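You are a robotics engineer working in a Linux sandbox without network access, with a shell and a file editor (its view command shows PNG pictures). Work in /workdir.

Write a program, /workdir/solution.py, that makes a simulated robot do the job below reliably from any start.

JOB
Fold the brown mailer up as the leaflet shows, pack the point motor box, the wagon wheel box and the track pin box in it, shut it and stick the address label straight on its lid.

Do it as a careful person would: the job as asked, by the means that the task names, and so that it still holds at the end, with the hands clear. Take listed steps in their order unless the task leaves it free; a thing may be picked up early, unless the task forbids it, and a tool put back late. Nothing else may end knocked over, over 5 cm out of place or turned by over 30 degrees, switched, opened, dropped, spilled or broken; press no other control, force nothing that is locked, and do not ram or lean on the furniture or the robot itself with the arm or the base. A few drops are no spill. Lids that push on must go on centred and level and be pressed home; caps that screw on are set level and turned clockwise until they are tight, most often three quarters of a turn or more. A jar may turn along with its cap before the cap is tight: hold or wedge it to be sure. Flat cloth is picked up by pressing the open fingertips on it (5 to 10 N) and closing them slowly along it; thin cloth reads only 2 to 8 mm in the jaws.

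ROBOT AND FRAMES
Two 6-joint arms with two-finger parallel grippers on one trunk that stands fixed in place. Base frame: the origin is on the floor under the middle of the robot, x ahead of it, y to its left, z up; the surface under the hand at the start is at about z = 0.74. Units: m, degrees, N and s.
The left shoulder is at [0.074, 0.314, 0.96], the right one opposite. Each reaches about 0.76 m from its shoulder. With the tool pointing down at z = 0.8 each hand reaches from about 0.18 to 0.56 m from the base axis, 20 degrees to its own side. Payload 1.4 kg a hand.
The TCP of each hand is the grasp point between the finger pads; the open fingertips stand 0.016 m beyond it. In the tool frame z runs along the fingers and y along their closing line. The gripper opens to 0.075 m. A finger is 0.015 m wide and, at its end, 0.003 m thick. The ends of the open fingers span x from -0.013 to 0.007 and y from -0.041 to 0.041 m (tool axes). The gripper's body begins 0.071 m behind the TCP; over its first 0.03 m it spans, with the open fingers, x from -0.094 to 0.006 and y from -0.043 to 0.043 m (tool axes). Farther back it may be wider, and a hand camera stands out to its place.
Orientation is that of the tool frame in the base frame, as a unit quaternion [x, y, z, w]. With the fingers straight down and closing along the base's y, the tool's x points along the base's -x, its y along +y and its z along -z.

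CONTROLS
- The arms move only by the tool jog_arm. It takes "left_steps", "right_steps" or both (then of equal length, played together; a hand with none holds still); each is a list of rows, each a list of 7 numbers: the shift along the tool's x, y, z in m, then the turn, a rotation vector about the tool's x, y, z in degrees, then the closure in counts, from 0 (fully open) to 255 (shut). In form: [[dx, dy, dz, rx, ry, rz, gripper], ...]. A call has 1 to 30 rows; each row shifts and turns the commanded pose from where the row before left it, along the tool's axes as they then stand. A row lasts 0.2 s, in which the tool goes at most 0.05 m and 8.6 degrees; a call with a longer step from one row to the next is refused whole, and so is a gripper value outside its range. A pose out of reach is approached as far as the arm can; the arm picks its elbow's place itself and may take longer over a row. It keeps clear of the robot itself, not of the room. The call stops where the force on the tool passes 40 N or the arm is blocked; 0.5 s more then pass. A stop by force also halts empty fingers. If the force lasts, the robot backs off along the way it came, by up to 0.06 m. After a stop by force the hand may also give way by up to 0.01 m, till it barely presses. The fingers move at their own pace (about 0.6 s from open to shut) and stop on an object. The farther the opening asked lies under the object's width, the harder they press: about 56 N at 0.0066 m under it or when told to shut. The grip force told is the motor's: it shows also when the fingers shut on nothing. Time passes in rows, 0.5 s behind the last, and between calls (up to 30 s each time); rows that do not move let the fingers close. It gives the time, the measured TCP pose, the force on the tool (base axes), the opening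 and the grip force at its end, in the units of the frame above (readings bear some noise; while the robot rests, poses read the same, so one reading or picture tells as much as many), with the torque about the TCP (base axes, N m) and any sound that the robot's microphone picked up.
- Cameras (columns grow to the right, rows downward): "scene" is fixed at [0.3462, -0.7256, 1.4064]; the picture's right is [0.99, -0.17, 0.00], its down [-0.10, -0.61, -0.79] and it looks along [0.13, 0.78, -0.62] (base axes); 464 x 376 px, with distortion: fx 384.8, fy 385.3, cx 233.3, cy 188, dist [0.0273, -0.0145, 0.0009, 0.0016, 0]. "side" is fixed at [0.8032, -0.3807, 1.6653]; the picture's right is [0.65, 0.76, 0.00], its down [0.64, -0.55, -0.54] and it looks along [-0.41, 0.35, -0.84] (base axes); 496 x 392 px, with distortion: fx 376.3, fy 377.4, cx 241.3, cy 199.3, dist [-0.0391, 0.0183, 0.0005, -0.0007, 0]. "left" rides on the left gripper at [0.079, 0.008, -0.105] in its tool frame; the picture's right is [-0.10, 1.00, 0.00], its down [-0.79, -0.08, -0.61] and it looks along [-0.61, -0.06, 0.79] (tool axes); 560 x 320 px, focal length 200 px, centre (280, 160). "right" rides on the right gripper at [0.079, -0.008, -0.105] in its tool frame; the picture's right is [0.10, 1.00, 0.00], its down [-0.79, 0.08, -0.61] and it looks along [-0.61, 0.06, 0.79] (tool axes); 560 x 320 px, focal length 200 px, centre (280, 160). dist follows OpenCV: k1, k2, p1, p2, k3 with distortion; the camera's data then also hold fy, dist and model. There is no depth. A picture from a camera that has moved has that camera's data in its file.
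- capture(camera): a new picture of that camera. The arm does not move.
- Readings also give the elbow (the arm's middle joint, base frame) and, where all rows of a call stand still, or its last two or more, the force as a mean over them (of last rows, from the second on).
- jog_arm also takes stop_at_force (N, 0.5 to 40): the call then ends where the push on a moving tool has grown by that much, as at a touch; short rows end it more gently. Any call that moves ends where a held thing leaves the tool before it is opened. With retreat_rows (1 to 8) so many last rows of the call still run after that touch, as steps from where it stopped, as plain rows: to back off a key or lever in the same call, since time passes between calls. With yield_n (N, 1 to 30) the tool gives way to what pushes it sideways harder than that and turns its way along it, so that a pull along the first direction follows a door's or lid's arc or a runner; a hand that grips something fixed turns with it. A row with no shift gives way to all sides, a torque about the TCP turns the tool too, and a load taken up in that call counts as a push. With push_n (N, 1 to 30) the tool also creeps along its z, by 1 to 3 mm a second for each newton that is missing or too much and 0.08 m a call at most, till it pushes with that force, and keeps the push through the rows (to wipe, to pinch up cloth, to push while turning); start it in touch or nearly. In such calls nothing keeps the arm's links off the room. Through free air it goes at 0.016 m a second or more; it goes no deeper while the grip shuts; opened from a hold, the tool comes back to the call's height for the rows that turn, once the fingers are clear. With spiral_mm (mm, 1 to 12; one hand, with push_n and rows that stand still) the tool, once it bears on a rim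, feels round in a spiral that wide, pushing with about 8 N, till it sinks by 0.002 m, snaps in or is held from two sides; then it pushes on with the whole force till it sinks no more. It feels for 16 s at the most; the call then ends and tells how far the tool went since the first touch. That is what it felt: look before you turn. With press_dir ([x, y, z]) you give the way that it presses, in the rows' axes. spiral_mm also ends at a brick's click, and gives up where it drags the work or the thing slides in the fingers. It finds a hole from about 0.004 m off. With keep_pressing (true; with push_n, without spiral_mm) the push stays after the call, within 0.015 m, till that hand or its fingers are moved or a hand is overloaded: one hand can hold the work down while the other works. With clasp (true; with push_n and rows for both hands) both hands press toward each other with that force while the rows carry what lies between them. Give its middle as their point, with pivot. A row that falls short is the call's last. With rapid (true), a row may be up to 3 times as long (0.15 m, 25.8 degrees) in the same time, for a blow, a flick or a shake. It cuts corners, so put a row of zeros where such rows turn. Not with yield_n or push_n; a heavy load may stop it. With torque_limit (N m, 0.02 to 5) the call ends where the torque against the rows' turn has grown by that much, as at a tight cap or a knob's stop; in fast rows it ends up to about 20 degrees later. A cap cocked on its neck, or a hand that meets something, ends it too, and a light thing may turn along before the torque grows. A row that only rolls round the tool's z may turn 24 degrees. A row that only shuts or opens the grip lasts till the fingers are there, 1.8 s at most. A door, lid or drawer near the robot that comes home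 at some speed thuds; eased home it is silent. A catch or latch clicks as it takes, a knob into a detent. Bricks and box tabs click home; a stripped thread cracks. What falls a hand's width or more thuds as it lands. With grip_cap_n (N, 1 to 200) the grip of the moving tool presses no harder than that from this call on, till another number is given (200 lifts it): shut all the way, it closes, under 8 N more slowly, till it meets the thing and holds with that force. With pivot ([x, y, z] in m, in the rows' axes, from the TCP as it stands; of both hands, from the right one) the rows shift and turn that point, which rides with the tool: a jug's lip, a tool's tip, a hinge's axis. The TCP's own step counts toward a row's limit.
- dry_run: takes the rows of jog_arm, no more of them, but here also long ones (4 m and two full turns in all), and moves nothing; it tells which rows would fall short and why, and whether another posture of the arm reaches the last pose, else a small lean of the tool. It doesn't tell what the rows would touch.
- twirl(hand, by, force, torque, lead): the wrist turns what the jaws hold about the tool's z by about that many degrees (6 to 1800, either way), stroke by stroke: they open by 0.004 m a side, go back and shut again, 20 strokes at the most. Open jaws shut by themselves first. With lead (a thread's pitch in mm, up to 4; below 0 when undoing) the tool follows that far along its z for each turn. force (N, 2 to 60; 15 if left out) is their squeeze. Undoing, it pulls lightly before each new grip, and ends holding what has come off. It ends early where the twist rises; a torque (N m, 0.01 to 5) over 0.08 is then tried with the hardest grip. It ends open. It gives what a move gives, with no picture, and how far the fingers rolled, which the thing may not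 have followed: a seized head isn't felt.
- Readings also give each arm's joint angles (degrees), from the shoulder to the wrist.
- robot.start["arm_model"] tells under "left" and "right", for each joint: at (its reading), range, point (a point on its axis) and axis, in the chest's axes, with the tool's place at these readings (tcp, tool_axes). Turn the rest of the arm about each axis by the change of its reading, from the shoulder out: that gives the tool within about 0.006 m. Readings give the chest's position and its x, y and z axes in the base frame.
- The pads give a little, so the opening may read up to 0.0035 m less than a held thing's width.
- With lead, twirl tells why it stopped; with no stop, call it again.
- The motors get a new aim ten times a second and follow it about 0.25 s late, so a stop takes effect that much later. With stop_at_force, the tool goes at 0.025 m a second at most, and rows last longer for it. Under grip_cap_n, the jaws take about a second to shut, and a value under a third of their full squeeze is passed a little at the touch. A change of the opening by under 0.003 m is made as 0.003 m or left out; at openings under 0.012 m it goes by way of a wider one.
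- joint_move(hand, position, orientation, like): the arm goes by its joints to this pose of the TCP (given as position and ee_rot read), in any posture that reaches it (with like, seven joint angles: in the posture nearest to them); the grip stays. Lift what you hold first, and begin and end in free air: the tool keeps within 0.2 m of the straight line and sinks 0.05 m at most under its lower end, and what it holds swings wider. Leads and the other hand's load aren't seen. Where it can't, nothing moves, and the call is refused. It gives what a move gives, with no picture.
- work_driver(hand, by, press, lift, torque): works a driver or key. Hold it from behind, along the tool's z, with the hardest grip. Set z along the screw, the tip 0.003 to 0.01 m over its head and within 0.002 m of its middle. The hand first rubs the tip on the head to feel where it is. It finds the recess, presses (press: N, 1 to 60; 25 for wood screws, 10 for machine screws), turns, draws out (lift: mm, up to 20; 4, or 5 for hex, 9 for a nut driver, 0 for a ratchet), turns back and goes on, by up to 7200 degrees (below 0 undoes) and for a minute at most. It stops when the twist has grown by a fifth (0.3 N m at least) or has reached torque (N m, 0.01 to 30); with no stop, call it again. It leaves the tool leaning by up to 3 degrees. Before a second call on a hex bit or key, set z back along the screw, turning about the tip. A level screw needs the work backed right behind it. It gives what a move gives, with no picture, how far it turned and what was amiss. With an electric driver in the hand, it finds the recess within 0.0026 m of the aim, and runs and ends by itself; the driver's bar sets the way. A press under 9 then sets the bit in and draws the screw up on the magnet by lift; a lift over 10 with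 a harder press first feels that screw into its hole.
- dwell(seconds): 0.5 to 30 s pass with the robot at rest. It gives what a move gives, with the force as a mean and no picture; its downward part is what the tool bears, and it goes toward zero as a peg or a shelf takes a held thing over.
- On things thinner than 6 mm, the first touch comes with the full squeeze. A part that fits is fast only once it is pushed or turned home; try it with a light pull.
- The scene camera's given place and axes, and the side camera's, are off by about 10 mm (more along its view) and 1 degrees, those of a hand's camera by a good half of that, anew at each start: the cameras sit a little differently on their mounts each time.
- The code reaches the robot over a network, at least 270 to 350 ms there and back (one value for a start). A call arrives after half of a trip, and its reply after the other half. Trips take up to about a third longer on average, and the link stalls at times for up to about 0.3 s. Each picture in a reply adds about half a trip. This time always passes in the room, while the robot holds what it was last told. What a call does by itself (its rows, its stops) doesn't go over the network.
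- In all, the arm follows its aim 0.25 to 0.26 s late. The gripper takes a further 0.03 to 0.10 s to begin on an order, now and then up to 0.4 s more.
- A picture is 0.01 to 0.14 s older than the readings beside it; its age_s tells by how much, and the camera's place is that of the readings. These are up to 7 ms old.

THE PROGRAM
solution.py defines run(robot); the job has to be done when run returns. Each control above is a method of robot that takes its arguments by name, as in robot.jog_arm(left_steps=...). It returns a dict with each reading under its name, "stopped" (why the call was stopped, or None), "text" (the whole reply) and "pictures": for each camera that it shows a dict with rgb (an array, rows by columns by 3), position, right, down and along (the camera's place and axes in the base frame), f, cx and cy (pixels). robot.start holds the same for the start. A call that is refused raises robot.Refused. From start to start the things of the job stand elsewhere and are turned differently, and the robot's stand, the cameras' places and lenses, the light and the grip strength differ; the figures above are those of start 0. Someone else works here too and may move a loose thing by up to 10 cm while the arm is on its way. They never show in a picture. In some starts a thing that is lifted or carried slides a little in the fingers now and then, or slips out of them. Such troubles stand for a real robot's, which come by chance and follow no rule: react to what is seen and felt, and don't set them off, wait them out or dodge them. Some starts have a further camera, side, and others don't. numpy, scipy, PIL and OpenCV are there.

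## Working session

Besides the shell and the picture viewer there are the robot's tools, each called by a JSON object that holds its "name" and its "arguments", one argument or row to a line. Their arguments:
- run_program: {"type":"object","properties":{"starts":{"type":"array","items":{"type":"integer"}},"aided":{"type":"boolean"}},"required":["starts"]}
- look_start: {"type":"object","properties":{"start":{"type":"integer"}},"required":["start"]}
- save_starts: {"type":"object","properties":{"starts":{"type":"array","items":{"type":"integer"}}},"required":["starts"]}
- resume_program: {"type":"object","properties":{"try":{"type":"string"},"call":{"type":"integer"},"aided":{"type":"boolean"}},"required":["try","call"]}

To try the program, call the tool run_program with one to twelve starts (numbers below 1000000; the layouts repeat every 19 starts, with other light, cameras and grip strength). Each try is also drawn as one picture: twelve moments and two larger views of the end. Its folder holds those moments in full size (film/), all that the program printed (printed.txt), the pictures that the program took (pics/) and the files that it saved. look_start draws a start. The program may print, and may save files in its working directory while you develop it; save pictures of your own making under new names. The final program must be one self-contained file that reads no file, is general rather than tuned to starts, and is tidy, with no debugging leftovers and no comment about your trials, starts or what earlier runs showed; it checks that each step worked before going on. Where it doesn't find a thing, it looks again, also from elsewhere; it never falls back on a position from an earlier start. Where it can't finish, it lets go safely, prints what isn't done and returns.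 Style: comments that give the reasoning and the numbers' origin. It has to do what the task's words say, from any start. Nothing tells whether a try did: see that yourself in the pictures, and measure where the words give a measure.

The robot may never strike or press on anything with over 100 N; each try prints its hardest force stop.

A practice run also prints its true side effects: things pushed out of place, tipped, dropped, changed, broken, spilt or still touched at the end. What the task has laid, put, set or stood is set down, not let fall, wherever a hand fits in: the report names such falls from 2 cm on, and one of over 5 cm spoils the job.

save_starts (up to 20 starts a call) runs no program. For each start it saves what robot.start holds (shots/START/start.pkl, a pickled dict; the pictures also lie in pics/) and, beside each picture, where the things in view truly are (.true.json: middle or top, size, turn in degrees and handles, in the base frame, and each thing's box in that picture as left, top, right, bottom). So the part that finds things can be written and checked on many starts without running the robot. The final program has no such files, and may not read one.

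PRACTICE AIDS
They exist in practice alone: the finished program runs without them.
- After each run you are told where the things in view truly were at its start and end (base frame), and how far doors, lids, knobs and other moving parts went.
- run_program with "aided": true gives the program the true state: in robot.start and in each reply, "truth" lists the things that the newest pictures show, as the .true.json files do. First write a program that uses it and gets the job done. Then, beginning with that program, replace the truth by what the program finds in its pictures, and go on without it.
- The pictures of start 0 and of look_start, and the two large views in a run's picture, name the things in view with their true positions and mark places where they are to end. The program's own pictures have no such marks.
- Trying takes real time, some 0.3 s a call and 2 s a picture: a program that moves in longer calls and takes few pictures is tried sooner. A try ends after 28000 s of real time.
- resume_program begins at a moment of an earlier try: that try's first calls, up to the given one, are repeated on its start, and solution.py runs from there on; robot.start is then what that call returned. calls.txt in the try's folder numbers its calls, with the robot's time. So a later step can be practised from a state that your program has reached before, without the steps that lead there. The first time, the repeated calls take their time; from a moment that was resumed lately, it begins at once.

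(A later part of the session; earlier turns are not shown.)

```bash
cd /workdir && cat src/a_geom.py src/b_arm.py
```

```text
from copy import copy
from functools import cache
from itertools import product

import cv2
import numpy as np
from scipy.sparse.csgraph import dijkstra
from scipy.spatial import ConvexHull
from scipy.spatial.transform import Rotation

# Lengths are in mm and angles in degrees unless a name says otherwise; poses are 4 x 4 matrices.
TABLE = 740.0                       # height of the table top, from the task
HANDS = ("left", "right")
SIDE = {"left": 1, "right": -1}     # sign of y on each hand's own side
UP = np.array([0.0, 0.0, 1.0])


class Trouble(Exception):
    """A step did not work."""


class Defeat(Exception):
    """A step did not work however often it was tried."""


# ---------------------------------------------------------------- poses

def unit(v):
    v = np.asarray(v, float)
    return v / np.maximum(np.linalg.norm(v, axis=-1, keepdims=True), 1e-12)


def turn(vector):
    """Rotation matrix of a rotation vector in degrees."""
    return cv2.Rodrigues(np.radians(np.asarray(vector, float)))[0]


def turn_of(R):
    """Rotation vector, in degrees, of a rotation matrix."""
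    return np.degrees(cv2.Rodrigues(np.ascontiguousarray(R[:3, :3]))[0][:, 0])


def cross(a, b):
    """Like np.cross, which is slow on small arrays."""
    a, b = np.asarray(a), np.asarray(b)
    return a[..., [1, 2, 0]] * b[..., [2, 0, 1]] - a[..., [2, 0, 1]] * b[..., [1, 2, 0]]


def pose(p=(0, 0, 0), R=np.eye(3)):
    T = np.eye(4)
    T[:3, :3], T[:3, 3] = R, p
    return T


def shift(x):
    """Pose of three shifts and a rotation vector."""
    return pose(x[:3], turn(x[3:6]))


def about(point, axis, angle):
    R = turn(np.multiply(axis, angle))
    return pose(point - R @ point, R)


def inverse(T):
    return pose(-T[:3, :3].T @ T[:3, 3], T[:3, :3].T)


def carry(T, points):
    return np.asarray(points, float) @ T[:3, :3].T + T[:3, 3]


def gap(A, B):
    """Shift and turn (outer axes) that lead from pose A to pose B."""
    return np.r_[B[:3, 3] - A[:3, 3], turn_of(B[:3, :3] @ A[:3, :3].T)]


def between(A, B, t):
    d = gap(A, B) * t
    return pose(A[:3, 3] + d[:3], turn(d[3:]) @ A[:3, :3])


def level(x, y, yaw, z=TABLE):
    return pose((x, y, z), turn((0, 0, yaw)))


def yaw_of(T):
    return np.degrees(np.arctan2(T[1, 0], T[0, 0]))


def wrap(angle, period=360.0):
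    return (angle + period / 2) % period - period / 2


def sind(a):
    return np.sin(np.radians(a))


def cosd(a):
    return np.cos(np.radians(a))


def slopes(f, x, step=0.02):
    """Value and Jacobian of f at x, by forward differences."""
    y = f(x)
    return y, np.stack([(f(x + step * e) - y) / step for e in np.eye(len(x))], -1)


# ---------------------------------------------------------------- solids

def block(x, y, z):
    return np.array([(a, b, c) for a in x for b in y for c in z], float)


class Solid:
    """Convex pieces, kept as their faces' planes and as points along their edges."""

    def __init__(self, pieces, spacing=7.0):
        self.pieces, planes, points = pieces, [], []
        for piece in pieces:
            hull = ConvexHull(piece)
            planes.append(np.unique(hull.equations.round(4), axis=0))
            for face, plane, others in zip(hull.simplices, hull.equations, hull.neighbors):
                for k in range(3):
                    a, b = face[k - 1], face[k - 2]
                    if plane[:3] @ hull.equations[others[k], :3] < 0.99:
                        a, b = piece[min(a, b)], piece[max(a, b)]
                        points.append(np.linspace(a, b, 2 + int(np.linalg.norm(b - a) / spacing)))
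        self.planes, self.firsts = np.vstack(planes), np.cumsum([0] + [len(p) for p in planes[:-1]])
        self.points = np.unique(np.vstack(points).round(1), axis=0)
        self.middle = (self.points.min(0) + self.points.max(0)) / 2
        self.radius = np.linalg.norm(self.points - self.middle, axis=1).max()

    def distance(self, points):
        """A lower bound on each point's distance, exact in front of a face; below zero inside."""
        return np.maximum.reduceat(self.planes[:, :3] @ points.T + self.planes[:, 3:], self.firsts).min(0)


def clearance(a, A, b, B):
    """Room between the solids a and b at the poses A and B."""
    T = inverse(B) @ A
    far = np.linalg.norm(carry(T, a.middle) - b.middle) - a.radius - b.radius
    if far > 25:
        return far
    return min(b.distance(carry(T, a.points)).min(), a.distance(carry(inverse(T), b.points)).min())


# ---------------------------------------------------------------- cameras

class View:
    """One picture with its lens and the camera's pose (x right, y down, z along)."""

    def __init__(self, picture):
        self.rgb = np.asarray(picture["rgb"], np.uint8)
        axes = np.array([picture["right"], picture["down"], picture["along"]], float).T
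        self.told = pose(np.multiply(picture["position"], 1000), Rotation.from_matrix(axes).as_matrix())
        self.pose = self.told
        self.f = np.array([picture["f"], picture.get("fy", picture["f"])], float)
        self.centre = np.array([picture["cx"], picture["cy"]], float)
        self.dist = np.asarray(picture.get("dist", np.zeros(5)), float)
        self.smooth = cv2.GaussianBlur(self.rgb.astype(np.float32), (0, 0), 0.7)
        self.hidden = np.zeros(self.rgb.shape[:2], np.uint8)   # pixels that the robot covers
        self.hand = None

    def balance(self, grey):
        """Note, as logarithms, how much redder, bluer and brighter each pixel is than the table's grey."""
        self.even = (self.smooth + 3) * np.exp(-np.float32(grey))
        r, g, b = np.moveaxis(np.log(self.even), -1, 0)
        self.red, self.blue, self.light = r - g, b - g, g

    def table_grey(self):
        """The table's colour under this camera's cast: most of the top is bare, and the rest is mostly redder."""
        top = block(range(300, 650, 10), range(-500, 500, 10), [TABLE])
        colours = np.log(self.sample(self.pixels(top[self.sees(top)])[None])[0] + 3)
        redness = colours[:, 0] - colours[:, 2]
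        return np.median(colours[abs(redness - np.percentile(redness, 25)) < 0.06], axis=0)

    def pixels(self, points, camera=None):
        q = carry(inverse(self.pose if camera is None else camera), points)
        n = q[..., :2] / np.maximum(q[..., 2:], 1.0)
        if self.dist.any():
            k1, k2, p1, p2, k3 = self.dist[:5]
            x, y = n[..., 0], n[..., 1]
            r2 = np.minimum(x * x + y * y, 1.5)    # the polynomial folds back far outside the picture
            k = 1 + r2 * (k1 + r2 * (k2 + r2 * k3))
            n = np.stack([x * k + 2 * p1 * x * y + p2 * (r2 + 2 * x * x),
                          y * k + p1 * (r2 + 2 * y * y) + 2 * p2 * x * y], -1)
        return n * self.f + self.centre

    def depth(self, points):
        return (np.asarray(points, float) - self.pose[:3, 3]) @ self.pose[:3, 2]

    def sample(self, uv, image=None):
        uv = np.clip(uv, -1e4, 1e4).astype(np.float32)
        flat = uv.reshape(-1, uv.shape[-2], 2)
        image = self.smooth if image is None else image
        out = cv2.remap(image, flat[..., 0], flat[..., 1], cv2.INTER_LINEAR, borderMode=cv2.BORDER_REPLICATE)
        return out.reshape(uv.shape[:-1] + image.shape[2:])

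    def shows(self, uv, margin=2):
        """Which of these pixels lie in the picture and are not covered by the robot."""
        h, w = self.hidden.shape
        inside = (uv[..., 0] > margin) & (uv[..., 0] < w - 1 - margin)
        inside &= (uv[..., 1] > margin) & (uv[..., 1] < h - 1 - margin)
        ij = np.clip(np.round(uv), 0, [w - 1, h - 1]).astype(int)
        return inside & (self.hidden[ij[..., 1], ij[..., 0]] == 0)

    def sees(self, points):
        return (self.depth(points) > 25) & self.shows(self.pixels(points))


# ---------------------------------------------------------------- the arms

JOINTS = [0, 1, 3, 4, 5, 6]         # the third of the seven readings is no joint
TIP = np.array([3.0, 0.0, 16.0])    # middle of the shut fingertips' end, in the tool frame
OPEN = 75.0

# A finger as its own camera sees it (x, thickness, z): tip, kink and shoulder on the straight
# edge that faces the camera, then two points of the sloping edge behind.
FINGER = np.array([[7.7, 1.6, 10.6], [7.7, 6.3, -15.5], [7.6, 23.9, -57.5], [-1.7, -1.1, 13.6], [-36.8, 0.4, -26.1]])

# What the readings leave out, six numbers each: joint offsets, sag per N m of weight, shift and
# turn of the arm's foot, shift and turn of the camera's mount. The spreads follow the task's text.
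ERROR_SPREAD = np.array([1.5, 1.5, 1.5, 1.5, 1.5, 1.5, 0.01, 0.1, 0.2, 1.0, 1.0, 1.0,
                         4, 4, 4, 1, 1, 1, 5, 5, 5, 0.5, 0.5, 0.5])


# Degrees that each joint lags its command per N m of load, as the force readings give it.
GIVE = np.array([0.2, 0.14, 0.15, 2.4, 2.7, 3.5])


def hand_parts(opening):
    """The hand as convex pieces in the tool frame: fingers, body, motor, camera stalk, camera."""
    parts = []
    for s in (1, -1):
        end = [(8, 0, 16), (-2, 0, 16), (8, 2, 16), (-2, 2, 16)]
        kink = [(8, 0, -13), (-27, 0, -13), (8, 6.5, -13), (-27, 4, -13)]
        root = [(8, 0, -56), (-66, 0, -56), (8, 24, -56), (-66, 20, -56)]
        foot = [(8, 0, -72), (-92, 0, -72), (8, 25, -72), (-92, 25, -72)]
        for a, b in ((end, kink), (kink, root), (root, foot)):
            parts.append((np.array(a + b, float) + (0, opening / 2, 0)) * (1, s, 1))
    ring = [(-44 + 30 * cosd(a), 30 * sind(a), z) for a in range(0, 360, 45) for z in (-101, -200)]
    return parts + [block((-94, 8), (-45, 45), (-101, -66)), np.array(ring),
                    block((-20, 85), (-6, 6), (-122, -108)), block((70, 102), (-20, 20), (-130, -98))]


@cache
def hand_solids(opening):
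    """Fingers and the rest of the hand; openings come in whole mm."""
    parts = hand_parts(opening)
    return Solid(parts[:6]), Solid(parts[6:], 12)


class Arm:
    """One arm: its kinematics as read, and the errors that turn a reading into the true pose."""

    def __init__(self, name, start):
        self.name, self.side = name, SIDE[name]
        model, chest = start["arm_model"][name], np.array(start["chest position"]) * 1000
        self.axes = unit(np.array(model["axis"])[JOINTS])
        self.points = np.array(model["point"])[JOINTS] * 1000 + chest
        self.at = np.array(model["at"], float)[JOINTS]
        self.limits = np.array(model["range"], float)[JOINTS]
        tool_axes = Rotation.from_matrix(np.array(model["tool_axes"]).T).as_matrix()
        self.tool = pose(np.array(model["tcp"]) * 1000 + chest, tool_axes)
        self.lens = inverse(self.tool) @ View(start["pictures"][name]).told
        self.twists = np.zeros((6, 4, 4))
        self.twists[:, :3, :3] = cross(np.eye(3), self.axes[:, None])
        self.twists[:, :3, 3] = cross(self.points, self.axes)
        self.errors = np.zeros(24)
        self.trim = np.eye(4)       # what the last look or touch added; it holds near that posture only
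        self.load = None            # a carried thing's solid and its pose in the tool frame
        self.take(start)
        self.command, self.aim_q = self.read, self.q
        self.grip = self.opening

    def take(self, reply):
        """Note the readings of a reply."""
        n = self.name
        self.q = np.array(reply[n + "_joint angles"], float)[JOINTS]
        self.read = pose(np.array(reply[n + "_position"]) * 1000, self.chain(self.q)[0][:3, :3])
        self.force = np.array(reply.get(n + "_mean force", reply[n + "_ft_force"]), float)
        self.opening = reply[n + "_gripper_width"] * 1000
        self.squeeze = reply[n + "_grasp_force"]

    def chain(self, q):
        """Tool pose, joint axes and points on them at the joint angles q."""
        angles = (q - self.at)[:, None, None]
        T = np.eye(4) + sind(angles) * self.twists + (1 - cosd(angles)) * self.twists @ self.twists
        for k in range(1, 6):
            T[k] = T[k - 1] @ T[k]
        R = T[:, :3, :3]
        return T[5] @ self.tool, (R @ self.axes[..., None])[..., 0], (R @ self.points[..., None])[..., 0] + T[:, :3, 3]

    def weight(self, q):
        """Torque of the links' weight on each joint, with rough masses for an arm of this size."""
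        T, axes, at = self.chain(q)
        middles = np.array([at[0], (at[1] + at[2]) / 2, (at[2] + at[3]) / 2, at[4], at[5], carry(T, (-35, 0, -110))])
        newtons = np.triu(np.tile([0, 14.0, 10.0, 4.5, 4.0, 7.0], (6, 1)))
        levers = (newtons @ middles - newtons.sum(1)[:, None] * at) / 1000
        return (cross(levers, -UP) * axes).sum(1)

    def true(self, q, errors=None, weight=None):
        e = self.errors if errors is None else errors
        weight = self.weight(q) if weight is None else weight
        foot = pose(self.points[0]) @ shift(e[12:18]) @ pose(-self.points[0])
        return self.trim @ foot @ self.chain(q + e[:6] + e[6:12] * weight)[0]

    def mount(self, errors=None):
        e = self.errors if errors is None else errors
        return pose(TIP, turn(e[21:24])) @ pose(e[18:21] - TIP) @ self.lens    # turned about the tips, which it sees

    def now(self):
        """True tool pose; the position reading is finer than the joint readings, so it is kept."""
        T = self.true(self.q)
        T[:3, 3] += self.read[:3, 3] - self.chain(self.q)[0][:3, 3]
        return T

    def solve(self, target, q):
        """Joint readings that bring the tool truly to the target, and what is then still amiss (mm)."""
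        q, scale = np.array(q, float), np.r_[1, 1, 1, 3, 3, 3]   # a degree counts like 3 mm
        for _ in range(40):
            miss = gap(self.true(q), target) * scale
            if miss @ miss < 0.003:
                break
            T, axes, at = self.chain(q)
            J = np.r_[cross(axes, T[:3, 3] - at).T * np.pi / 180, 3 * axes.T]
            free = np.ones(6, bool)
            for _ in range(2):      # a joint at its end drops out, the others make up for it
                step = np.linalg.solve((J * free).T @ (J * free) + 0.003 * np.eye(6), (J * free).T @ miss)
                free &= (q + step > self.low() - 1e-6) | (q > self.low() + 0.01)
                free &= (q + step < self.high() + 1e-6) | (q < self.high() - 0.01)
            before, q = q, np.clip(q + step * min(1, 25 / max(abs(step).max(), 1e-9)), self.low(), self.high())
            if abs(q - before).max() < 0.003:
                break
        return q, np.linalg.norm(miss)

    def low(self):
        return np.maximum(self.limits[:, 0] + 1.5, [-180, -90, 22, -90, 0, -180])   # the elbow is straight at 14

    def high(self):
        return self.limits[:, 1] - 1.5

    def reach(self, target):
        """Like solve, from a seed that faces the target."""
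        way = target[:2, 3] - self.points[0, :2]
        first = -self.side * np.degrees(np.arctan2(way[1], way[0]))
        return min((self.solve(target, [first, 40, 70, 55, 90, roll]) for roll in (-60, 60)), key=lambda r: r[1])

    def pressing(self, target, force, on=TIP):
        """The command under which the tool stands at the target and presses there with this force (N)."""
        q = self.solve(target, self.aim_q)[0]
        T, axes, at = self.chain(q)
        torque = cross(axes, (carry(T, on) - at) / 1000) @ force
        return target @ inverse(T) @ self.chain(q + GIVE * torque)[0]

    def links(self, q):
        """The links from the shoulder to the wrist as a string of balls: their middles and radii."""
        T, _, at = self.chain(q)
        ends = [*at[1:5], carry(T, (-44, 0, -167))]
        return (np.vstack([np.linspace(a, b, n) for a, b, n in zip(ends, ends[1:], (8, 9, 3, 3))]),
                np.repeat([45, 48, 38, 36], (8, 9, 3, 3)))

    def shape(self, q=None, opening=None):
        """The whole arm as convex pieces in the base frame."""
        q = self.q if q is None else q
        T, _, at = self.chain(q)
        true = self.true(q)
        parts = [carry(true, p) for p in hand_parts(self.opening if opening is None else opening)]
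        ball = np.r_[np.eye(3), -np.eye(3), block((-.58, .58), (-.58, .58), (-.58, .58))]
        wrist = carry(T, (-44, 0, -167))
        for a, b, radius in ((at[0], at[1], 55), (at[1], at[2], 50), (at[2], at[3], 62), (at[3], at[4], 48), (at[4], wrist, 48)):
            parts.append(np.r_[a + radius * ball, b + radius * ball] + true[:3, 3] - T[:3, 3])
        return parts


def tool(point, lean=(0, 0), facing=0.0, on=TIP):
    """Tool pose with its point `on` at `point`.

    The fingers hang down with the camera behind them, are turned by `facing` about the vertical,
    and then leant so that they point toward the level vector `lean` by as many degrees as it is long.
    """
    R = turn((lean[1], -lean[0], 0)) @ turn((0, 0, facing)) @ np.diag([-1.0, 1.0, -1.0])
    return pose(np.asarray(point, float) - R @ np.asarray(on, float), R)


def fork(point, roll=0.0, pitch=0.0, facing=0.0, on=TIP):
    """Like tool, but pitched forward within the jaws' plane, then rolled to the left, then turned."""
    R = turn((0, 0, facing)) @ turn((roll, 0, 0)) @ turn((0, -pitch, 0)) @ np.diag([-1.0, 1.0, -1.0])
    return pose(np.asarray(point, float) - R @ np.asarray(on, float), R)


def astride(point, along, camera):
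    """Tool pose with the fingertips at `point`, the fingers `along` and the camera on that side of them."""
    z = unit(along)
    y = unit(cross(z, np.asarray(camera, float)))
    R = np.array([cross(y, z), y, z]).T
    return pose(np.asarray(point, float) - R @ TIP, R)


def raised(T, height):
    return pose((0, 0, height)) @ T


def withdrawn(T, distance):
    return T @ pose((0, 0, -distance))


class Rig:
    """Moves the hands through true poses and takes pictures."""

    def __init__(self, robot):
        self.robot = robot
        self.arms = {h: Arm(h, robot.start) for h in HANDS}
        self.fixed = {c: np.zeros(6) for c in ("scene", "side") if c in robot.start["pictures"]}
        self.reply, self.greys = robot.start, {}

    def note(self, reply):
        self.reply = reply
        for arm in self.arms.values():
            arm.take(reply)
        return reply

    def look(self, camera):
        view = View(self.robot.capture(camera=camera)["pictures"][camera])
        view.name = camera
        if camera in self.arms:
            arm = self.arms[camera]
            view.hand, view.q, view.opening = camera, arm.q, arm.opening
            view.rest = inverse(arm.chain(arm.q)[0]) @ view.told @ inverse(arm.lens)    # what the joint readings round off
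            view.pose = arm.true(arm.q) @ view.rest @ arm.mount()
        else:
            view.pose = view.told @ shift(self.fixed[camera])
        for arm in self.arms.values():
            for part in arm.shape()[:8 if arm.name == camera else None]:
                cover(view, part)
        cover(view, STAND.pieces[0])
        view.hidden = cv2.dilate(view.hidden, np.ones((7, 7), np.uint8))
        if camera not in self.greys:
            self.greys[camera] = view.table_grey()
        view.balance(self.greys[camera])
        return view

    def play(self, paths, may_stop=False, **options):
        """Run paths of (joint readings, opening), one entry a row; returns why it stopped, if it did and may."""
        count = max(len(p) for p in paths.values())
        for first in range(0, count, 30):
            rows, ends = {}, {}
            for hand, path in paths.items():
                arm, rows[hand + "_steps"] = self.arms[hand], []
                at = arm.command
                for i in range(first, min(first + 30, count)):
                    q, opening = path[min(i, len(path) - 1)]
                    to = arm.chain(q)[0]
                    step = inverse(at) @ to
                    counts = round(255 * (1 - np.clip(opening / OPEN, 0, 1)))
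                    rows[hand + "_steps"].append([*map(float, step[:3, 3] / 1000), *map(float, turn_of(step)), int(counts)])
                    at = to
                ends[hand] = at, q, opening
            reply = self.note(self.robot.jog_arm(**rows, **options))
            stopped = reply["stopped"] or next((k for k in reply if "out of reach" in k), None)
            for hand, end in ends.items():
                arm = self.arms[hand]
                arm.command, arm.aim_q, arm.grip = (arm.read, arm.q, end[2]) if stopped else end
            if stopped and not may_stop:
                raise Trouble(f"the move was stopped: {stopped}")
            if stopped:
                return stopped
        return None

    def plan(self, hand, keys, speed=120.0, spin=36.0, on=TIP, slack=6.0):
        """Rows that lead the point `on` in straight lines through the keys: poses or (pose, opening)."""
        arm = self.arms[hand]
        q, opening, at = arm.aim_q, arm.grip, arm.true(arm.aim_q) @ pose(on)
        path = []
        for key in keys:
            target, wanted = key if isinstance(key, tuple) else (key, opening)
            target = target @ pose(on)
            d = gap(at, target)
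            count = int(np.ceil(max(np.linalg.norm(d[:3]) / min(speed, 200), np.linalg.norm(d[3:]) / spin, 0.01) * 5 - 0.01))
            for i in range(1, count + 1):
                q, miss = arm.solve(between(at, target, i / count) @ pose(-on), q)
                path.append((q, opening + (wanted - opening) * i / count))
            if miss > slack:
                raise Trouble(f"the {hand} hand cannot reach {np.round(target[:3, 3])}, by {miss:.0f} mm")
            at, opening = target, wanted
        return self.thin(arm, path)

    @staticmethod
    def thin(arm, path):
        """Split rows that exceed the allowed 50 mm or 8.6 degrees, or swing a joint by over 12 degrees."""
        out, at, q0 = [], arm.command, arm.aim_q
        for q, opening in path:
            for count in range(max(int(np.ceil(abs(q - q0).max() / 12)), 1), 200):
                steps = [q0 + (q - q0) * i / count for i in range(1, count + 1)]
                poses = [at] + [arm.chain(step)[0] for step in steps]
                gaps = np.array([gap(a, b) for a, b in zip(poses, poses[1:])]).reshape(-1, 2, 3)
                if (np.linalg.norm(gaps, axis=2) < (48, 8.3)).all():
                    break
            out += [(step, opening) for step in steps]
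            at, q0 = poses[-1], q
        return out

    def go(self, hand, *keys, speed=120.0, on=TIP, slack=6.0, **options):
        return self.play({hand: self.plan(hand, keys, speed, on=on, slack=slack)}, **options)

    def both(self, keys, speed):
        return self.play({hand: self.plan(hand, mine, speed) for hand, mine in keys.items()})

    def wait(self, seconds):
        self.note(self.robot.dwell(seconds=seconds))

    def bear(self, hand, force):
        """Lower or raise the command until the hand bears down with this force; it takes about 3 N a mm."""
        arm = self.arms[hand]
        for _ in range(6):
            miss = force - arm.force[2]
            if abs(miss) < 1 + 0.12 * force:
                return
            self.go(hand, raised(arm.true(arm.aim_q), -np.clip(miss / 3, -4, 4)), speed=25)
        raise Trouble(f"the {hand} hand feels nothing to bear on")

    def touch(self, hand, target, on=TIP, force=6.0):
        """Set the point `on` down where the target has it touch, and take the height felt for the true one."""
        arm = self.arms[hand]
        self.go(hand, arm.pressing(target, -force * UP, on), speed=25, on=on)
        self.bear(hand, force)
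        error = carry(target, on)[2] - carry(arm.now(), on)[2]
        arm.trim = raised(arm.trim, error)
        arm.aim_q = arm.solve(arm.pressing(arm.now(), -arm.force[2] * UP, on), arm.q)[0]
        arm.command = arm.chain(arm.aim_q)[0]
        return error

    def settle(self, hand, within=0.8, tries=3):
        """In free air, take out what the joints' friction has left between command and reading."""
        arm = self.arms[hand]
        wanted, q = arm.chain(arm.aim_q)[0], arm.aim_q
        for _ in range(tries):
            miss = gap(arm.read @ pose(TIP), wanted @ pose(TIP))
            if np.linalg.norm(miss[:3]) < within and np.linalg.norm(miss[3:]) < 1:
                break
            arm.command, arm.aim_q = arm.read, arm.q
            self.play({hand: self.thin(arm, [(q, arm.grip)])})

    def grasp(self, hand, opening, **options):
        return self.play({hand: [(self.arms[hand].aim_q, opening)]}, **options)

    def pinch(self, hand, least, most):
        """Shut the jaws and check by their opening that they hold what they should."""
        self.grasp(hand, 0)
        if not least <= self.arms[hand].opening <= most:
            raise Trouble(f"the {hand} hand has shut to {self.arms[hand].opening:.0f} mm, not on what it should hold")


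def cover(view, part):
    """Mark the pixels that a convex piece covers; what lies behind the lens is cut off first."""
    depth = view.depth(part) - 5
    ahead, behind = part[depth > 0], part[depth <= 0]
    if len(ahead):
        t = (depth[depth > 0][:, None] / (depth[depth > 0][:, None] - depth[depth <= 0][None]))[..., None]
        cut = (ahead[:, None] + t * (behind[None] - ahead[:, None])).reshape(-1, 3)
        uv = np.clip(view.pixels(np.r_[ahead, cut]), -2e4, 2e4)
        cv2.fillConvexPoly(view.hidden, cv2.convexHull(np.round(uv).astype(np.int32)), 1)
```

```bash
cd /workdir && cat src/c_mailer.py src/e_room.py src/f_job.py
```

```text
# ---------------------------------------------------------------- the mailer

# The mailer's frame lies on the table under the middle of its floor: x runs from the front wall
# to the lid, y to the left. The blank's measures are taken from pictures of it lying flat.
CARD = 3.0
HALF_X, HALF_Y = 56.5, 93.3         # the floor, crease to crease
WALL = 73.2                         # height of a wall, crease to crease
EAR_Y, LID_Y, LID = 90.0, 82.0, 110.0
STRIP, INNER = 6.8, 71.0            # the top and the inner leaf of a side wall


def mirrored(half):
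    return half + [(x, -y) for x, y in half[::-1]]


def blank():
    """Panels as name: (parent, point on the crease, crease axis, convex outline), parents first."""
    mid, back, top = CARD / 2, HALF_X + WALL, HALF_Y + WALL
    panels = {"floor": (None, None, None, mirrored([(-HALF_X, HALF_Y), (HALF_X, HALF_Y)])),
              "front": ("floor", (-HALF_X, 0, mid), (0, 1, 0), mirrored([(-129.1, EAR_Y), (-HALF_X, EAR_Y)])),
              "back": ("floor", (HALF_X, 0, mid), (0, -1, 0), mirrored([(HALF_X, EAR_Y), (back, EAR_Y)])),
              "lid": ("back", (back, 0, mid), (0, -1, 0), mirrored([(back, LID_Y), (back + LID, LID_Y)])),
              "tuck": ("lid", (back + LID, 0, mid), (0, -1, 0),
                       mirrored([(back + LID, 77.4), (290, 77.4), (302.6, 72.3), (307.9, 59.5)]))}
    ear = [(60.5, EAR_Y), (60.5, 142.1), (111.5, 142.1), (126.3, 118), (127.3, EAR_Y)]
    wing = [(133, LID_Y), (138, 100), (151, 121.5), (165, 134.5), (181, 146), (211, 146), (234, LID_Y)]
    for hand, s in SIDE.items():
        for name, parent, y, outline in (
                ("front ear", "front", EAR_Y, [(-x, y) for x, y in ear]),
                ("back ear", "back", EAR_Y, ear),
                ("outer", "floor", HALF_Y, [(-58, HALF_Y), (-58, top), (58, top), (58, HALF_Y)]),
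                ("top", hand + " outer", top, [(-53, top), (-53, top + STRIP), (53, top + STRIP), (53, top)]),
                ("inner", hand + " top", top + STRIP, [(-52.7, top + STRIP), (-51.8, top + STRIP + INNER),
                                                       (51.8, top + STRIP + INNER), (52.7, top + STRIP)]),
                ("wing", "lid", LID_Y, wing)):
            panels[f"{hand} {name}"] = (parent, (0, s * y, mid), (s, 0, 0), [(a, s * b) for a, b in outline])
    # Outlines run anticlockwise, so that an edge's outward normal lies to its right.
    return {n: (p, None if c is None else np.array(c, float), a,
                cv2.convexHull(np.array(o, np.float32))[:, 0].astype(float)) for n, (p, c, a, o) in panels.items()}


PANELS = blank()
CREASES = [n for n in PANELS if n != "floor"]
SLABS = {n: Solid([np.array([(*p, z) for p in panel[3] for z in (0, CARD)])]) for n, panel in PANELS.items()}


def unfold(angles):
    """Pose of every panel in the mailer's frame, from a dict of crease angles (flat where none is given)."""
    poses = {}
    for name, (parent, point, axis, _) in PANELS.items():
        poses[name] = np.eye(4) if parent is None else poses[parent] @ about(point, axis, angles.get(name, 0.0))
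    return poses


# ---------------------------------------------------------------- keeping clear

# The stand that carries the arms, measured in the fixed cameras' pictures; it overhangs the table.
STAND = Solid([block((-100, 170), (-430, 430), (850, 880))], 25)


class Posture:
    """An arm at given joint readings, with what is needed to measure its room."""

    def __init__(self, arm, q=None, opening=None):
        self.q = arm.aim_q if q is None else q
        self.tool = arm.true(self.q)
        self.solids = hand_solids(int(round(arm.grip if opening is None else opening)))
        self.balls, self.radii = arm.links(self.q)
        self.load = arm.load

    def from_body(self, solid, T, first=0):
        """Room between a solid and all of the arm but its fingers."""
        links = solid.distance(carry(inverse(T), self.balls[first:])) - self.radii[first:]
        return min(links.min(), clearance(self.solids[1], self.tool, solid, T))

    def from_fingers(self, solid, T):
        room = clearance(self.solids[0], self.tool, solid, T)
        return min(room, clearance(self.load[0], self.tool @ self.load[1], solid, T)) if self.load else room

    def from_arm(self, other):
        links = np.linalg.norm(self.balls[:, None] - other.balls, axis=2) - self.radii[:, None] - other.radii
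        mine = [min(self.from_body(s, other.tool), self.from_fingers(s, other.tool)) for s in other.solids]
        theirs = [(s.distance(carry(inverse(self.tool), other.balls)) - other.radii).min() for s in self.solids]
        return min(links.min(), *mine, *theirs)

    def room(self, things, other=None):
        """Room to everything, by name; a name that starts with "fingers" is the fingers' room."""
        lowest = [carry(self.tool, s.points)[:, 2].min() for s in self.solids]
        out = {"fingers table": lowest[0] - TABLE, "table": min(lowest[1], (self.balls[:, 2] - self.radii).min()) - TABLE,
               "stand": min(self.from_body(STAND, np.eye(4), 8), self.from_fingers(STAND, np.eye(4)))}
        for name, (solid, T) in things.items():
            out[name], out["fingers " + name] = self.from_body(solid, T), self.from_fingers(solid, T)
        if other:
            out["other arm"] = self.from_arm(other)
        return out


def other_hand(hand):
    return HANDS[hand == "left"]


def panels_of(mailer):
    return {name: (SLABS[name], T) for name, T in zip(PANELS, mailer.panels)}


def route(arm, goal, opening, things, other, guard=0.0):
    """Joint readings that lead through free air from where the arm is to the goal's, or None.

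    The stops on offer lie up, back and aside from both ends, on the arm's own side, and at random
    near those. The shortest way over them is tried, and a leg that is not free is struck out.
    """
    def room(q):
        return np.array(list(Posture(arm, q, opening).room(things, other).values()))

    def far(a, b):
        return abs(a - b) @ [1, 1, 0.8, 0.4, 0.3, 0.2]      # about 8 mm of the hand's way a unit

    ends = [(q, room(q)) for q in (arm.aim_q, goal)]
    # The robot guards itself against its stand and its other arm, so there the margin only has to spare a refusal.
    margin = np.array([{"stand": 5 + guard, "other arm": 10 + guard}.get(n, 18) for n in Posture(arm).room(things, other)])

    def fits(q):
        """Near its ends a route may be as tight as they are; from there the margin grows."""
        return (room(q) >= np.min([margin] + [np.minimum(r, r / 2) - 2 + 0.5 * far(q, end) for end, r in ends], axis=0)).all()

    @cache
    def free(i, k):
        count = int(np.ceil(max(far(stops[i], stops[k]) / 2.5, 1)))
        return all(fits(stops[i] + (stops[k] - stops[i]) * n / count) for n in sorted(range(1, count), key=lambda n: -(n & -n)))

    def offers():
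        """More and more stops: none, then the likely ones, then random ones."""
        yield []
        poses = [pose(distance * unit(way)) @ arm.true(q) for q, _ in ends for distance in (45, 130)
                 for way in (UP, -arm.true(q)[:3, 2], (-1, arm.side, 1), (0, arm.side, 0.2))]
        yield ([arm.solve(T, ends[i // 8][0])[0] for i, T in enumerate(poses)]
               + [arm.reach(tool((x, y * arm.side, 940), (20, 0)))[0] for x, y in ((320, 240), (340, 400), (480, 420))])
        for _ in range(4):
            yield [np.clip(stops[i] + dice.normal(0, [10, 10, 12, 18, 18, 30]), arm.low(), arm.high())
                   for i in dice.integers(len(stops), size=25)]

    stops, dice = [arm.aim_q, goal], np.random.default_rng(0)
    for offer in offers():
        stops += filter(fits, offer)
        cost = (far(np.array(stops)[:, None], np.array(stops)) + 5) ** 2    # short legs are likelier to be free
        while (before := dijkstra(cost, indices=1, return_predecessors=True)[1])[0] > 0:
            way = [0]
            while way[-1] != 1:
                way.append(before[way[-1]])
            blocked = next((leg for leg in zip(way, way[1:]) if not free(*sorted(leg))), None)
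            if not blocked:
                for i in range(len(way) - 2, 0, -1):
                    if free(*sorted((way[i - 1], way[i + 1]))):
                        del way[i]
                return [stops[i] for i in way[1:]]
            cost[blocked] = cost[blocked[::-1]] = 0
    return None


# ---------------------------------------------------------------- what is known, and the basic moves

class Job:
    """What is known of the table, and the moves that every step is made of."""

    def __init__(self, robot):
        self.rig = Rig(robot)
        self.arms = self.rig.arms
        self.mailer = None
        self.edge = 0.0             # the table reaches at least this near the robot
        self.boxes, self.label, self.board, self.leaflet = other_things()
        self.rests = {}
        self.busy = set()           # hands that hold the mailer and must stay

    @property
    def frame(self):
        return self.mailer.frame

    @property
    def angles(self):
        return self.mailer.angles

    def expect(self, angles):
        self.mailer = self.mailer.folded(angles)

    def obstacles(self):
        things = (*self.boxes, self.label, self.board, self.leaflet)
        return {t.name: (t.solid, t.frame) for t in things if t.frame is not None}

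    def world(self, mailer=None):
        return {**self.obstacles(), **(panels_of(mailer or self.mailer) if self.mailer else {})}

    def cameras(self, first=None):
        return list(dict.fromkeys([first or "scene", *self.rig.fixed, *HANDS]))

    # ---- looking

    def see(self, first=None, creases=(), guesses=({},), least=1, doubt=2.0):
        """Fit the mailer anew, taking one camera after another until its place and these creases are certain.

        Each guess is a set of angles to start from. What a hand's camera shows of that arm's
        error becomes its trim, so that hand and mailer agree where they are about to meet.
        """
        loose = {**{c: 1.5 for c in CREASES if self.mailer.panel(c)[2, 2] < 0.999}, **dict.fromkeys(creases, 15)}
        views = []

        def best(frames):
            return max((fit_mailer(views, Mailer(frame, {**self.angles, **guess}), (6, 6, 0, 0, 0, 3), loose)
                        for frame in frames for guess in guesses), key=lambda fit: fit.score)

        for camera in self.cameras(first):
            views.append(self.rig.look(camera))
            fit = best([self.frame])
            if len(views) >= least and fit.met > 70 and fit.share > 0.55 and all(fit.doubt[c] < doubt for c in creases):
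                break
        else:
            if fit.share < 0.5:     # it has been pushed, or someone has moved it
                fit = best([self.frame, *mailer_thing(self.mailer).places(views)])
            if fit.share < 0.35 or fit.met < 60:
                raise Trouble("the mailer is not to be seen in the shape expected")
        for view, found in zip(views, fit.cameras):
            if view.hand and view.hand not in self.busy:
                self.arms[view.hand].trim = found @ inverse(view.pose) @ self.arms[view.hand].trim
        self.mailer = Mailer(fit.frame, {**self.angles, **{c: fit.angles[c] for c in creases}})
        return fit

    # ---- moving through free air

    def room(self, hand, q, opening):
        return Posture(self.arms[hand], q, opening).room(self.world(), Posture(self.arms[other_hand(hand)]))

    def travel(self, hand, target, opening=None, like=None):
        """Go round everything to a pose; the other hand makes way if it has to and is free to."""
        arm, other = self.arms[hand], other_hand(hand)
        opening = arm.grip if opening is None else opening
        if np.linalg.norm(gap(arm.true(arm.aim_q), target)) > 70:
            arm.trim = np.eye(4)
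        goal, miss = arm.reach(target) if like is None else arm.solve(target, like)
        if miss > 15:
            raise Trouble(f"the {hand} hand cannot reach {np.round(target[:3, 3])}")
        for guard in (0, 12, 24):
            way = None
            if self.room(hand, goal, opening)["other arm"] > 70 or other in self.busy or self.parked(other):
                way = route(arm, goal, max(opening, arm.grip), self.world(), Posture(self.arms[other]), guard)
            if way is None and other not in self.busy and not self.parked(other):
                self.park(other)
                continue
            if way is None:
                break
            stopped = self.rig.play({hand: self.rig.thin(arm, [(q, opening) for q in way])}, may_stop=True)
            if not stopped:
                return
            if "reach" not in stopped:
                raise Trouble(f"the {hand} arm was stopped on its way: {stopped}")
        raise Trouble(f"the {hand} hand finds no free way to {np.round(target[:3, 3])}")

    def rest(self, hand):
        """Where a hand waits: aside, facing the mailer, and hiding the least of it from the fixed cameras."""
        if hand not in self.rests:
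            arm, k = self.arms[hand], SIDE[hand]
            eyes = np.array([View(self.rig.robot.start["pictures"][c]).told[:3, 3] for c in self.rig.fixed])[:, None, None]
            rays = unit(block(range(280, 560, 40), range(-180, 181, 60), [780])[:, None] - eyes)

            def hidden(T):
                balls, radii = arm.links(arm.reach(T)[0])
                balls, radii = np.r_[balls, [carry(T, (-30, 0, -80))]], np.r_[radii, 70]
                return (np.linalg.norm(cross(rays, balls - eyes), axis=-1) < radii + 10).any(-1).mean()

            self.rests[hand] = min((tool((x, k * y, 950), (20 * cosd(facing), -20 * k * sind(facing)), -facing * k) for x, y, facing in
                                    ((320, 370, 65), (270, 470, 50), (200, 540, 30), (440, 400, 70))), key=lambda T: round(8 * hidden(T)))
        return self.rests[hand]

    def parked(self, hand):
        return np.linalg.norm(gap(self.arms[hand].now(), self.rest(hand))) < 50

    def park(self, *hands):
        for hand in hands or HANDS:
            if not self.parked(hand):
                self.travel(hand, self.rest(hand))

    def approach(self, hand, key, opening, like=None, **looking):
        """Go to the pose that `key` gives for the mailer as it then is, and look again from there."""
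        for _ in range(3):
            target = key()
            self.travel(hand, target, opening, like)
            self.see(hand, **looking)
            if np.linalg.norm(gap(target, key())) < 12:
                self.rig.go(hand, key(), slack=15)
                return self.rig.settle(hand)
        raise Trouble("the mailer does not stay where it was seen")

    def feasible(self, hand, options, opening, ignore=(), margin=8.0):
        """The first of the options (value, [(pose, mailer), ...]) whose poses are in reach and clear, else the best."""
        arm, rated = self.arms[hand], []
        for value, keys in options:
            worst, q = margin, arm.reach(keys[0][0])[0]
            for target, mailer in keys:
                q, miss = arm.solve(target, q)
                room = Posture(arm, q, opening).room(self.world(mailer))
                worst = min(worst, margin - miss + 0.5, *(v for n, v in room.items() if not n.startswith(("fingers table", *ignore))))
            if worst >= margin:
                return value
            rated.append((worst, value))
        return max(rated, key=lambda r: r[0])[1]

    # ---- holding and letting go

    def hold(self, hand, spots, force, against, shapes=({},)):
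        """Press the blank down with the shut fingertips, in a posture that leaves room for the other hand's poses."""
        arm, other, k = self.arms[hand], self.arms[other_hand(hand)], SIDE[hand]
        q = other.reach(against[0])[0]
        postures = [Posture(other, q := other.solve(T, q)[0], 50) for T in against]
        worlds = [self.world(self.mailer.folded(shape)) for shape in shapes]

        def key(choice, z):
            inward, spot, forward, facing = choice
            return self.frame @ tool((*spot, z), (forward, -k * inward), -k * facing)

        def room(choice):
            q, miss = arm.reach(key(choice, 12))
            mine = Posture(arm, q, 0)
            rooms = [v + 12 * n.startswith("fingers") for world in worlds for n, v in mine.room(world).items()]
            return min(20 - miss, *rooms, *(mine.from_arm(p) - 5 for p in postures))

        rated = []
        for choice in product((12, 25, 40), spots, (5, -5, 15), (0, 45, 90)):
            rated.append((room(choice), choice))
            if rated[-1][0] > 16:
                break
        choice = max(rated)[1]
        self.approach(hand, lambda: key(choice, 16), 0)
        self.busy.add(hand)
        self.rig.touch(hand, key(choice, CARD + 1), force=force)

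    def lift(self, hand, height=25):
        here = self.arms[hand].now()
        self.rig.go(hand, here, raised(here, height), slack=30)
        self.busy.discard(hand)

    def release(self, hand, opening=16, distance=45):
        """Open the jaws and draw the fingers straight back."""
        self.rig.grasp(hand, opening, may_stop=True)
        self.rig.go(hand, withdrawn(self.arms[hand].true(self.arms[hand].aim_q), distance), slack=40)
        self.busy.discard(hand)

    def let_go(self):
        """After a mishap: free both hands and take them out of the way."""
        self.busy.clear()
        for hand, arm in self.arms.items():
            if not self.parked(hand):
                here = arm.now()
                self.rig.go(hand, (here, min(arm.opening + 14, OPEN)), may_stop=True, slack=40)
                self.rig.go(hand, raised(withdrawn(here, 30), 12), speed=60, may_stop=True, slack=60)
            arm.load = None
        self.park()

    def insist(self, what, act, check, tries=4):
        """Act until the check says that it has worked."""
        upset = False
        for attempt in range(tries + 1):
            try:
                if upset:
                    self.let_go()
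                if attempt and check():
                    return
                upset = False
                if attempt < tries:
                    act()
            except (Trouble, self.rig.robot.Refused) as trouble:
                print(f"{what}: {trouble}")
                upset = True
        raise Defeat(what)

    # ---- where to work

    def station(self, nominal, leeway, shapes=({},), hands=(), front=45.0):
        """A frame near the nominal (x, y, yaw) at which the mailer's shapes and these hand poses (in its frame) clear its neighbours.

        The table must reach `front` mm nearer than its middle. Where the mailer will do as it lies, that is the answer.
        """
        outlines = [np.vstack([carry(T, SLABS[n].points[::3]) for n, T in unfold({**self.angles, **s}).items()]) for s in ({}, *shapes)]
        grips = [carry(T, solid.points[::3]) for T, opening in hands for solid in hand_solids(opening)]
        points, here = np.vstack(outlines + grips), np.r_[self.frame[:2, 3], yaw_of(self.frame)]

        def crowding(place, points, margin):
            return sum(max(margin - solid.distance(carry(inverse(T) @ level(*place), points)).min(), 0) ** 2
                       for solid, T in self.obstacles().values()) / 9

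        def cost(place):
            on_the_way = sum(crowding(here + t * (place - here), outlines[0], 6) for t in (0.3, 0.65))
            return ((((place - nominal) / leeway) ** 2).sum() + crowding(place, points, 16) + on_the_way
                    + max(self.edge + front - place[0], 0) ** 2 / 16)

        moves = block(*[(-1, 0, 1)] * 3) * leeway
        place = min([here, *(nominal + 1.5 * moves)], key=cost)
        for scale in (1, 1, 0.5, 0.5, 0.25, 0.25):
            place = min(place + scale * moves, key=cost)
        return self.frame if cost(here) < cost(place) + 1.5 else level(*place)


# ---------------------------------------------------------------- the survey

# Postures from which a hand looks at the blank: shift from the anchor, lean and facing (all for
# the left hand), and opening. They differ in every joint, so that each joint's error shows.
SIGHTS = (((0, 0, 170), (15, -15), -20, 75), ((-20, 50, 110), (0, 0), 0, 0), ((0, 150, 90), (5, -48), 0, 75),
          ((-10, 60, 110), (45, -10), 10, 75), ((40, -30, 110), (30, -10), 30, 0), ((0, 20, 100), (15, -15), -80, 75),
          ((-60, 0, 130), (20, 5), -120, 0), ((60, 40, 90), (35, -25), -40, 75))


def find_neighbours(job, views):
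    """Find what lies round the mailer, so that it can be kept clear of."""
    views = [masked(view, job.mailer, PANELS) for view in views]
    for thing in (job.label, job.leaflet, *job.boxes, job.board):
        thing.find(views, least=0.3)


def survey(job):
    """Find the flat blank, and learn from it how the arms and cameras truly stand."""
    rig = job.rig
    job.park("left", "right")
    for _ in range(3):
        views = [rig.look(c) for c in job.cameras()]
        blank = mailer_thing(Mailer(np.eye(4)))
        if not blank.find(views, least=0.3):
            continue
        job.mailer = Mailer(blank.frame)
        job.label.find(views, least=0.2)
        job.leaflet.find(views)
        sights = [sight(view, job.mailer) for view in views]
        anchor = np.clip(job.frame[:3, 3], (350, -30, TABLE), (400, 30, TABLE))
        for hand, k in SIDE.items():
            for (x, y, z), lean, facing, opening in SIGHTS:
                target = tool(anchor + (x, k * y, z), (lean[0], k * lean[1]), k * facing)
                q, miss = job.arms[hand].reach(target)
                if miss < 10 and min(job.room(hand, q, opening).values()) > 20:
                    job.travel(hand, target, opening)
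                    sights.append(sight(rig.look(hand), job.mailer))
            job.park(hand)
        # The sightings fit together only if the blank has lain still meanwhile.
        again = sight(rig.look("scene"), job.mailer)
        if not sights[0] or not again or np.linalg.norm(inverse(again[1])[:3, 3] - inverse(sights[0][1])[:3, 3]) > 3:
            continue
        sights = [s for s in sights if s]
        if all(sum(s[0].hand == hand for s in sights) >= 4 for hand in HANDS):
            job.mailer = Mailer(calibrate(rig, sights, job.frame))
            for view, seen, _ in sights:
                view.pose = job.frame @ seen
            find_neighbours(job, [s[0] for s in sights])
            # The blank lay with its nearest corner no more than about 20 mm over the table's edge.
            job.edge = min(carry(T, SLABS[n].points)[:, 0].min() for n, T in zip(PANELS, job.mailer.panels)) + 20
            return
    raise Trouble("the flat blank was not seen well enough")
```

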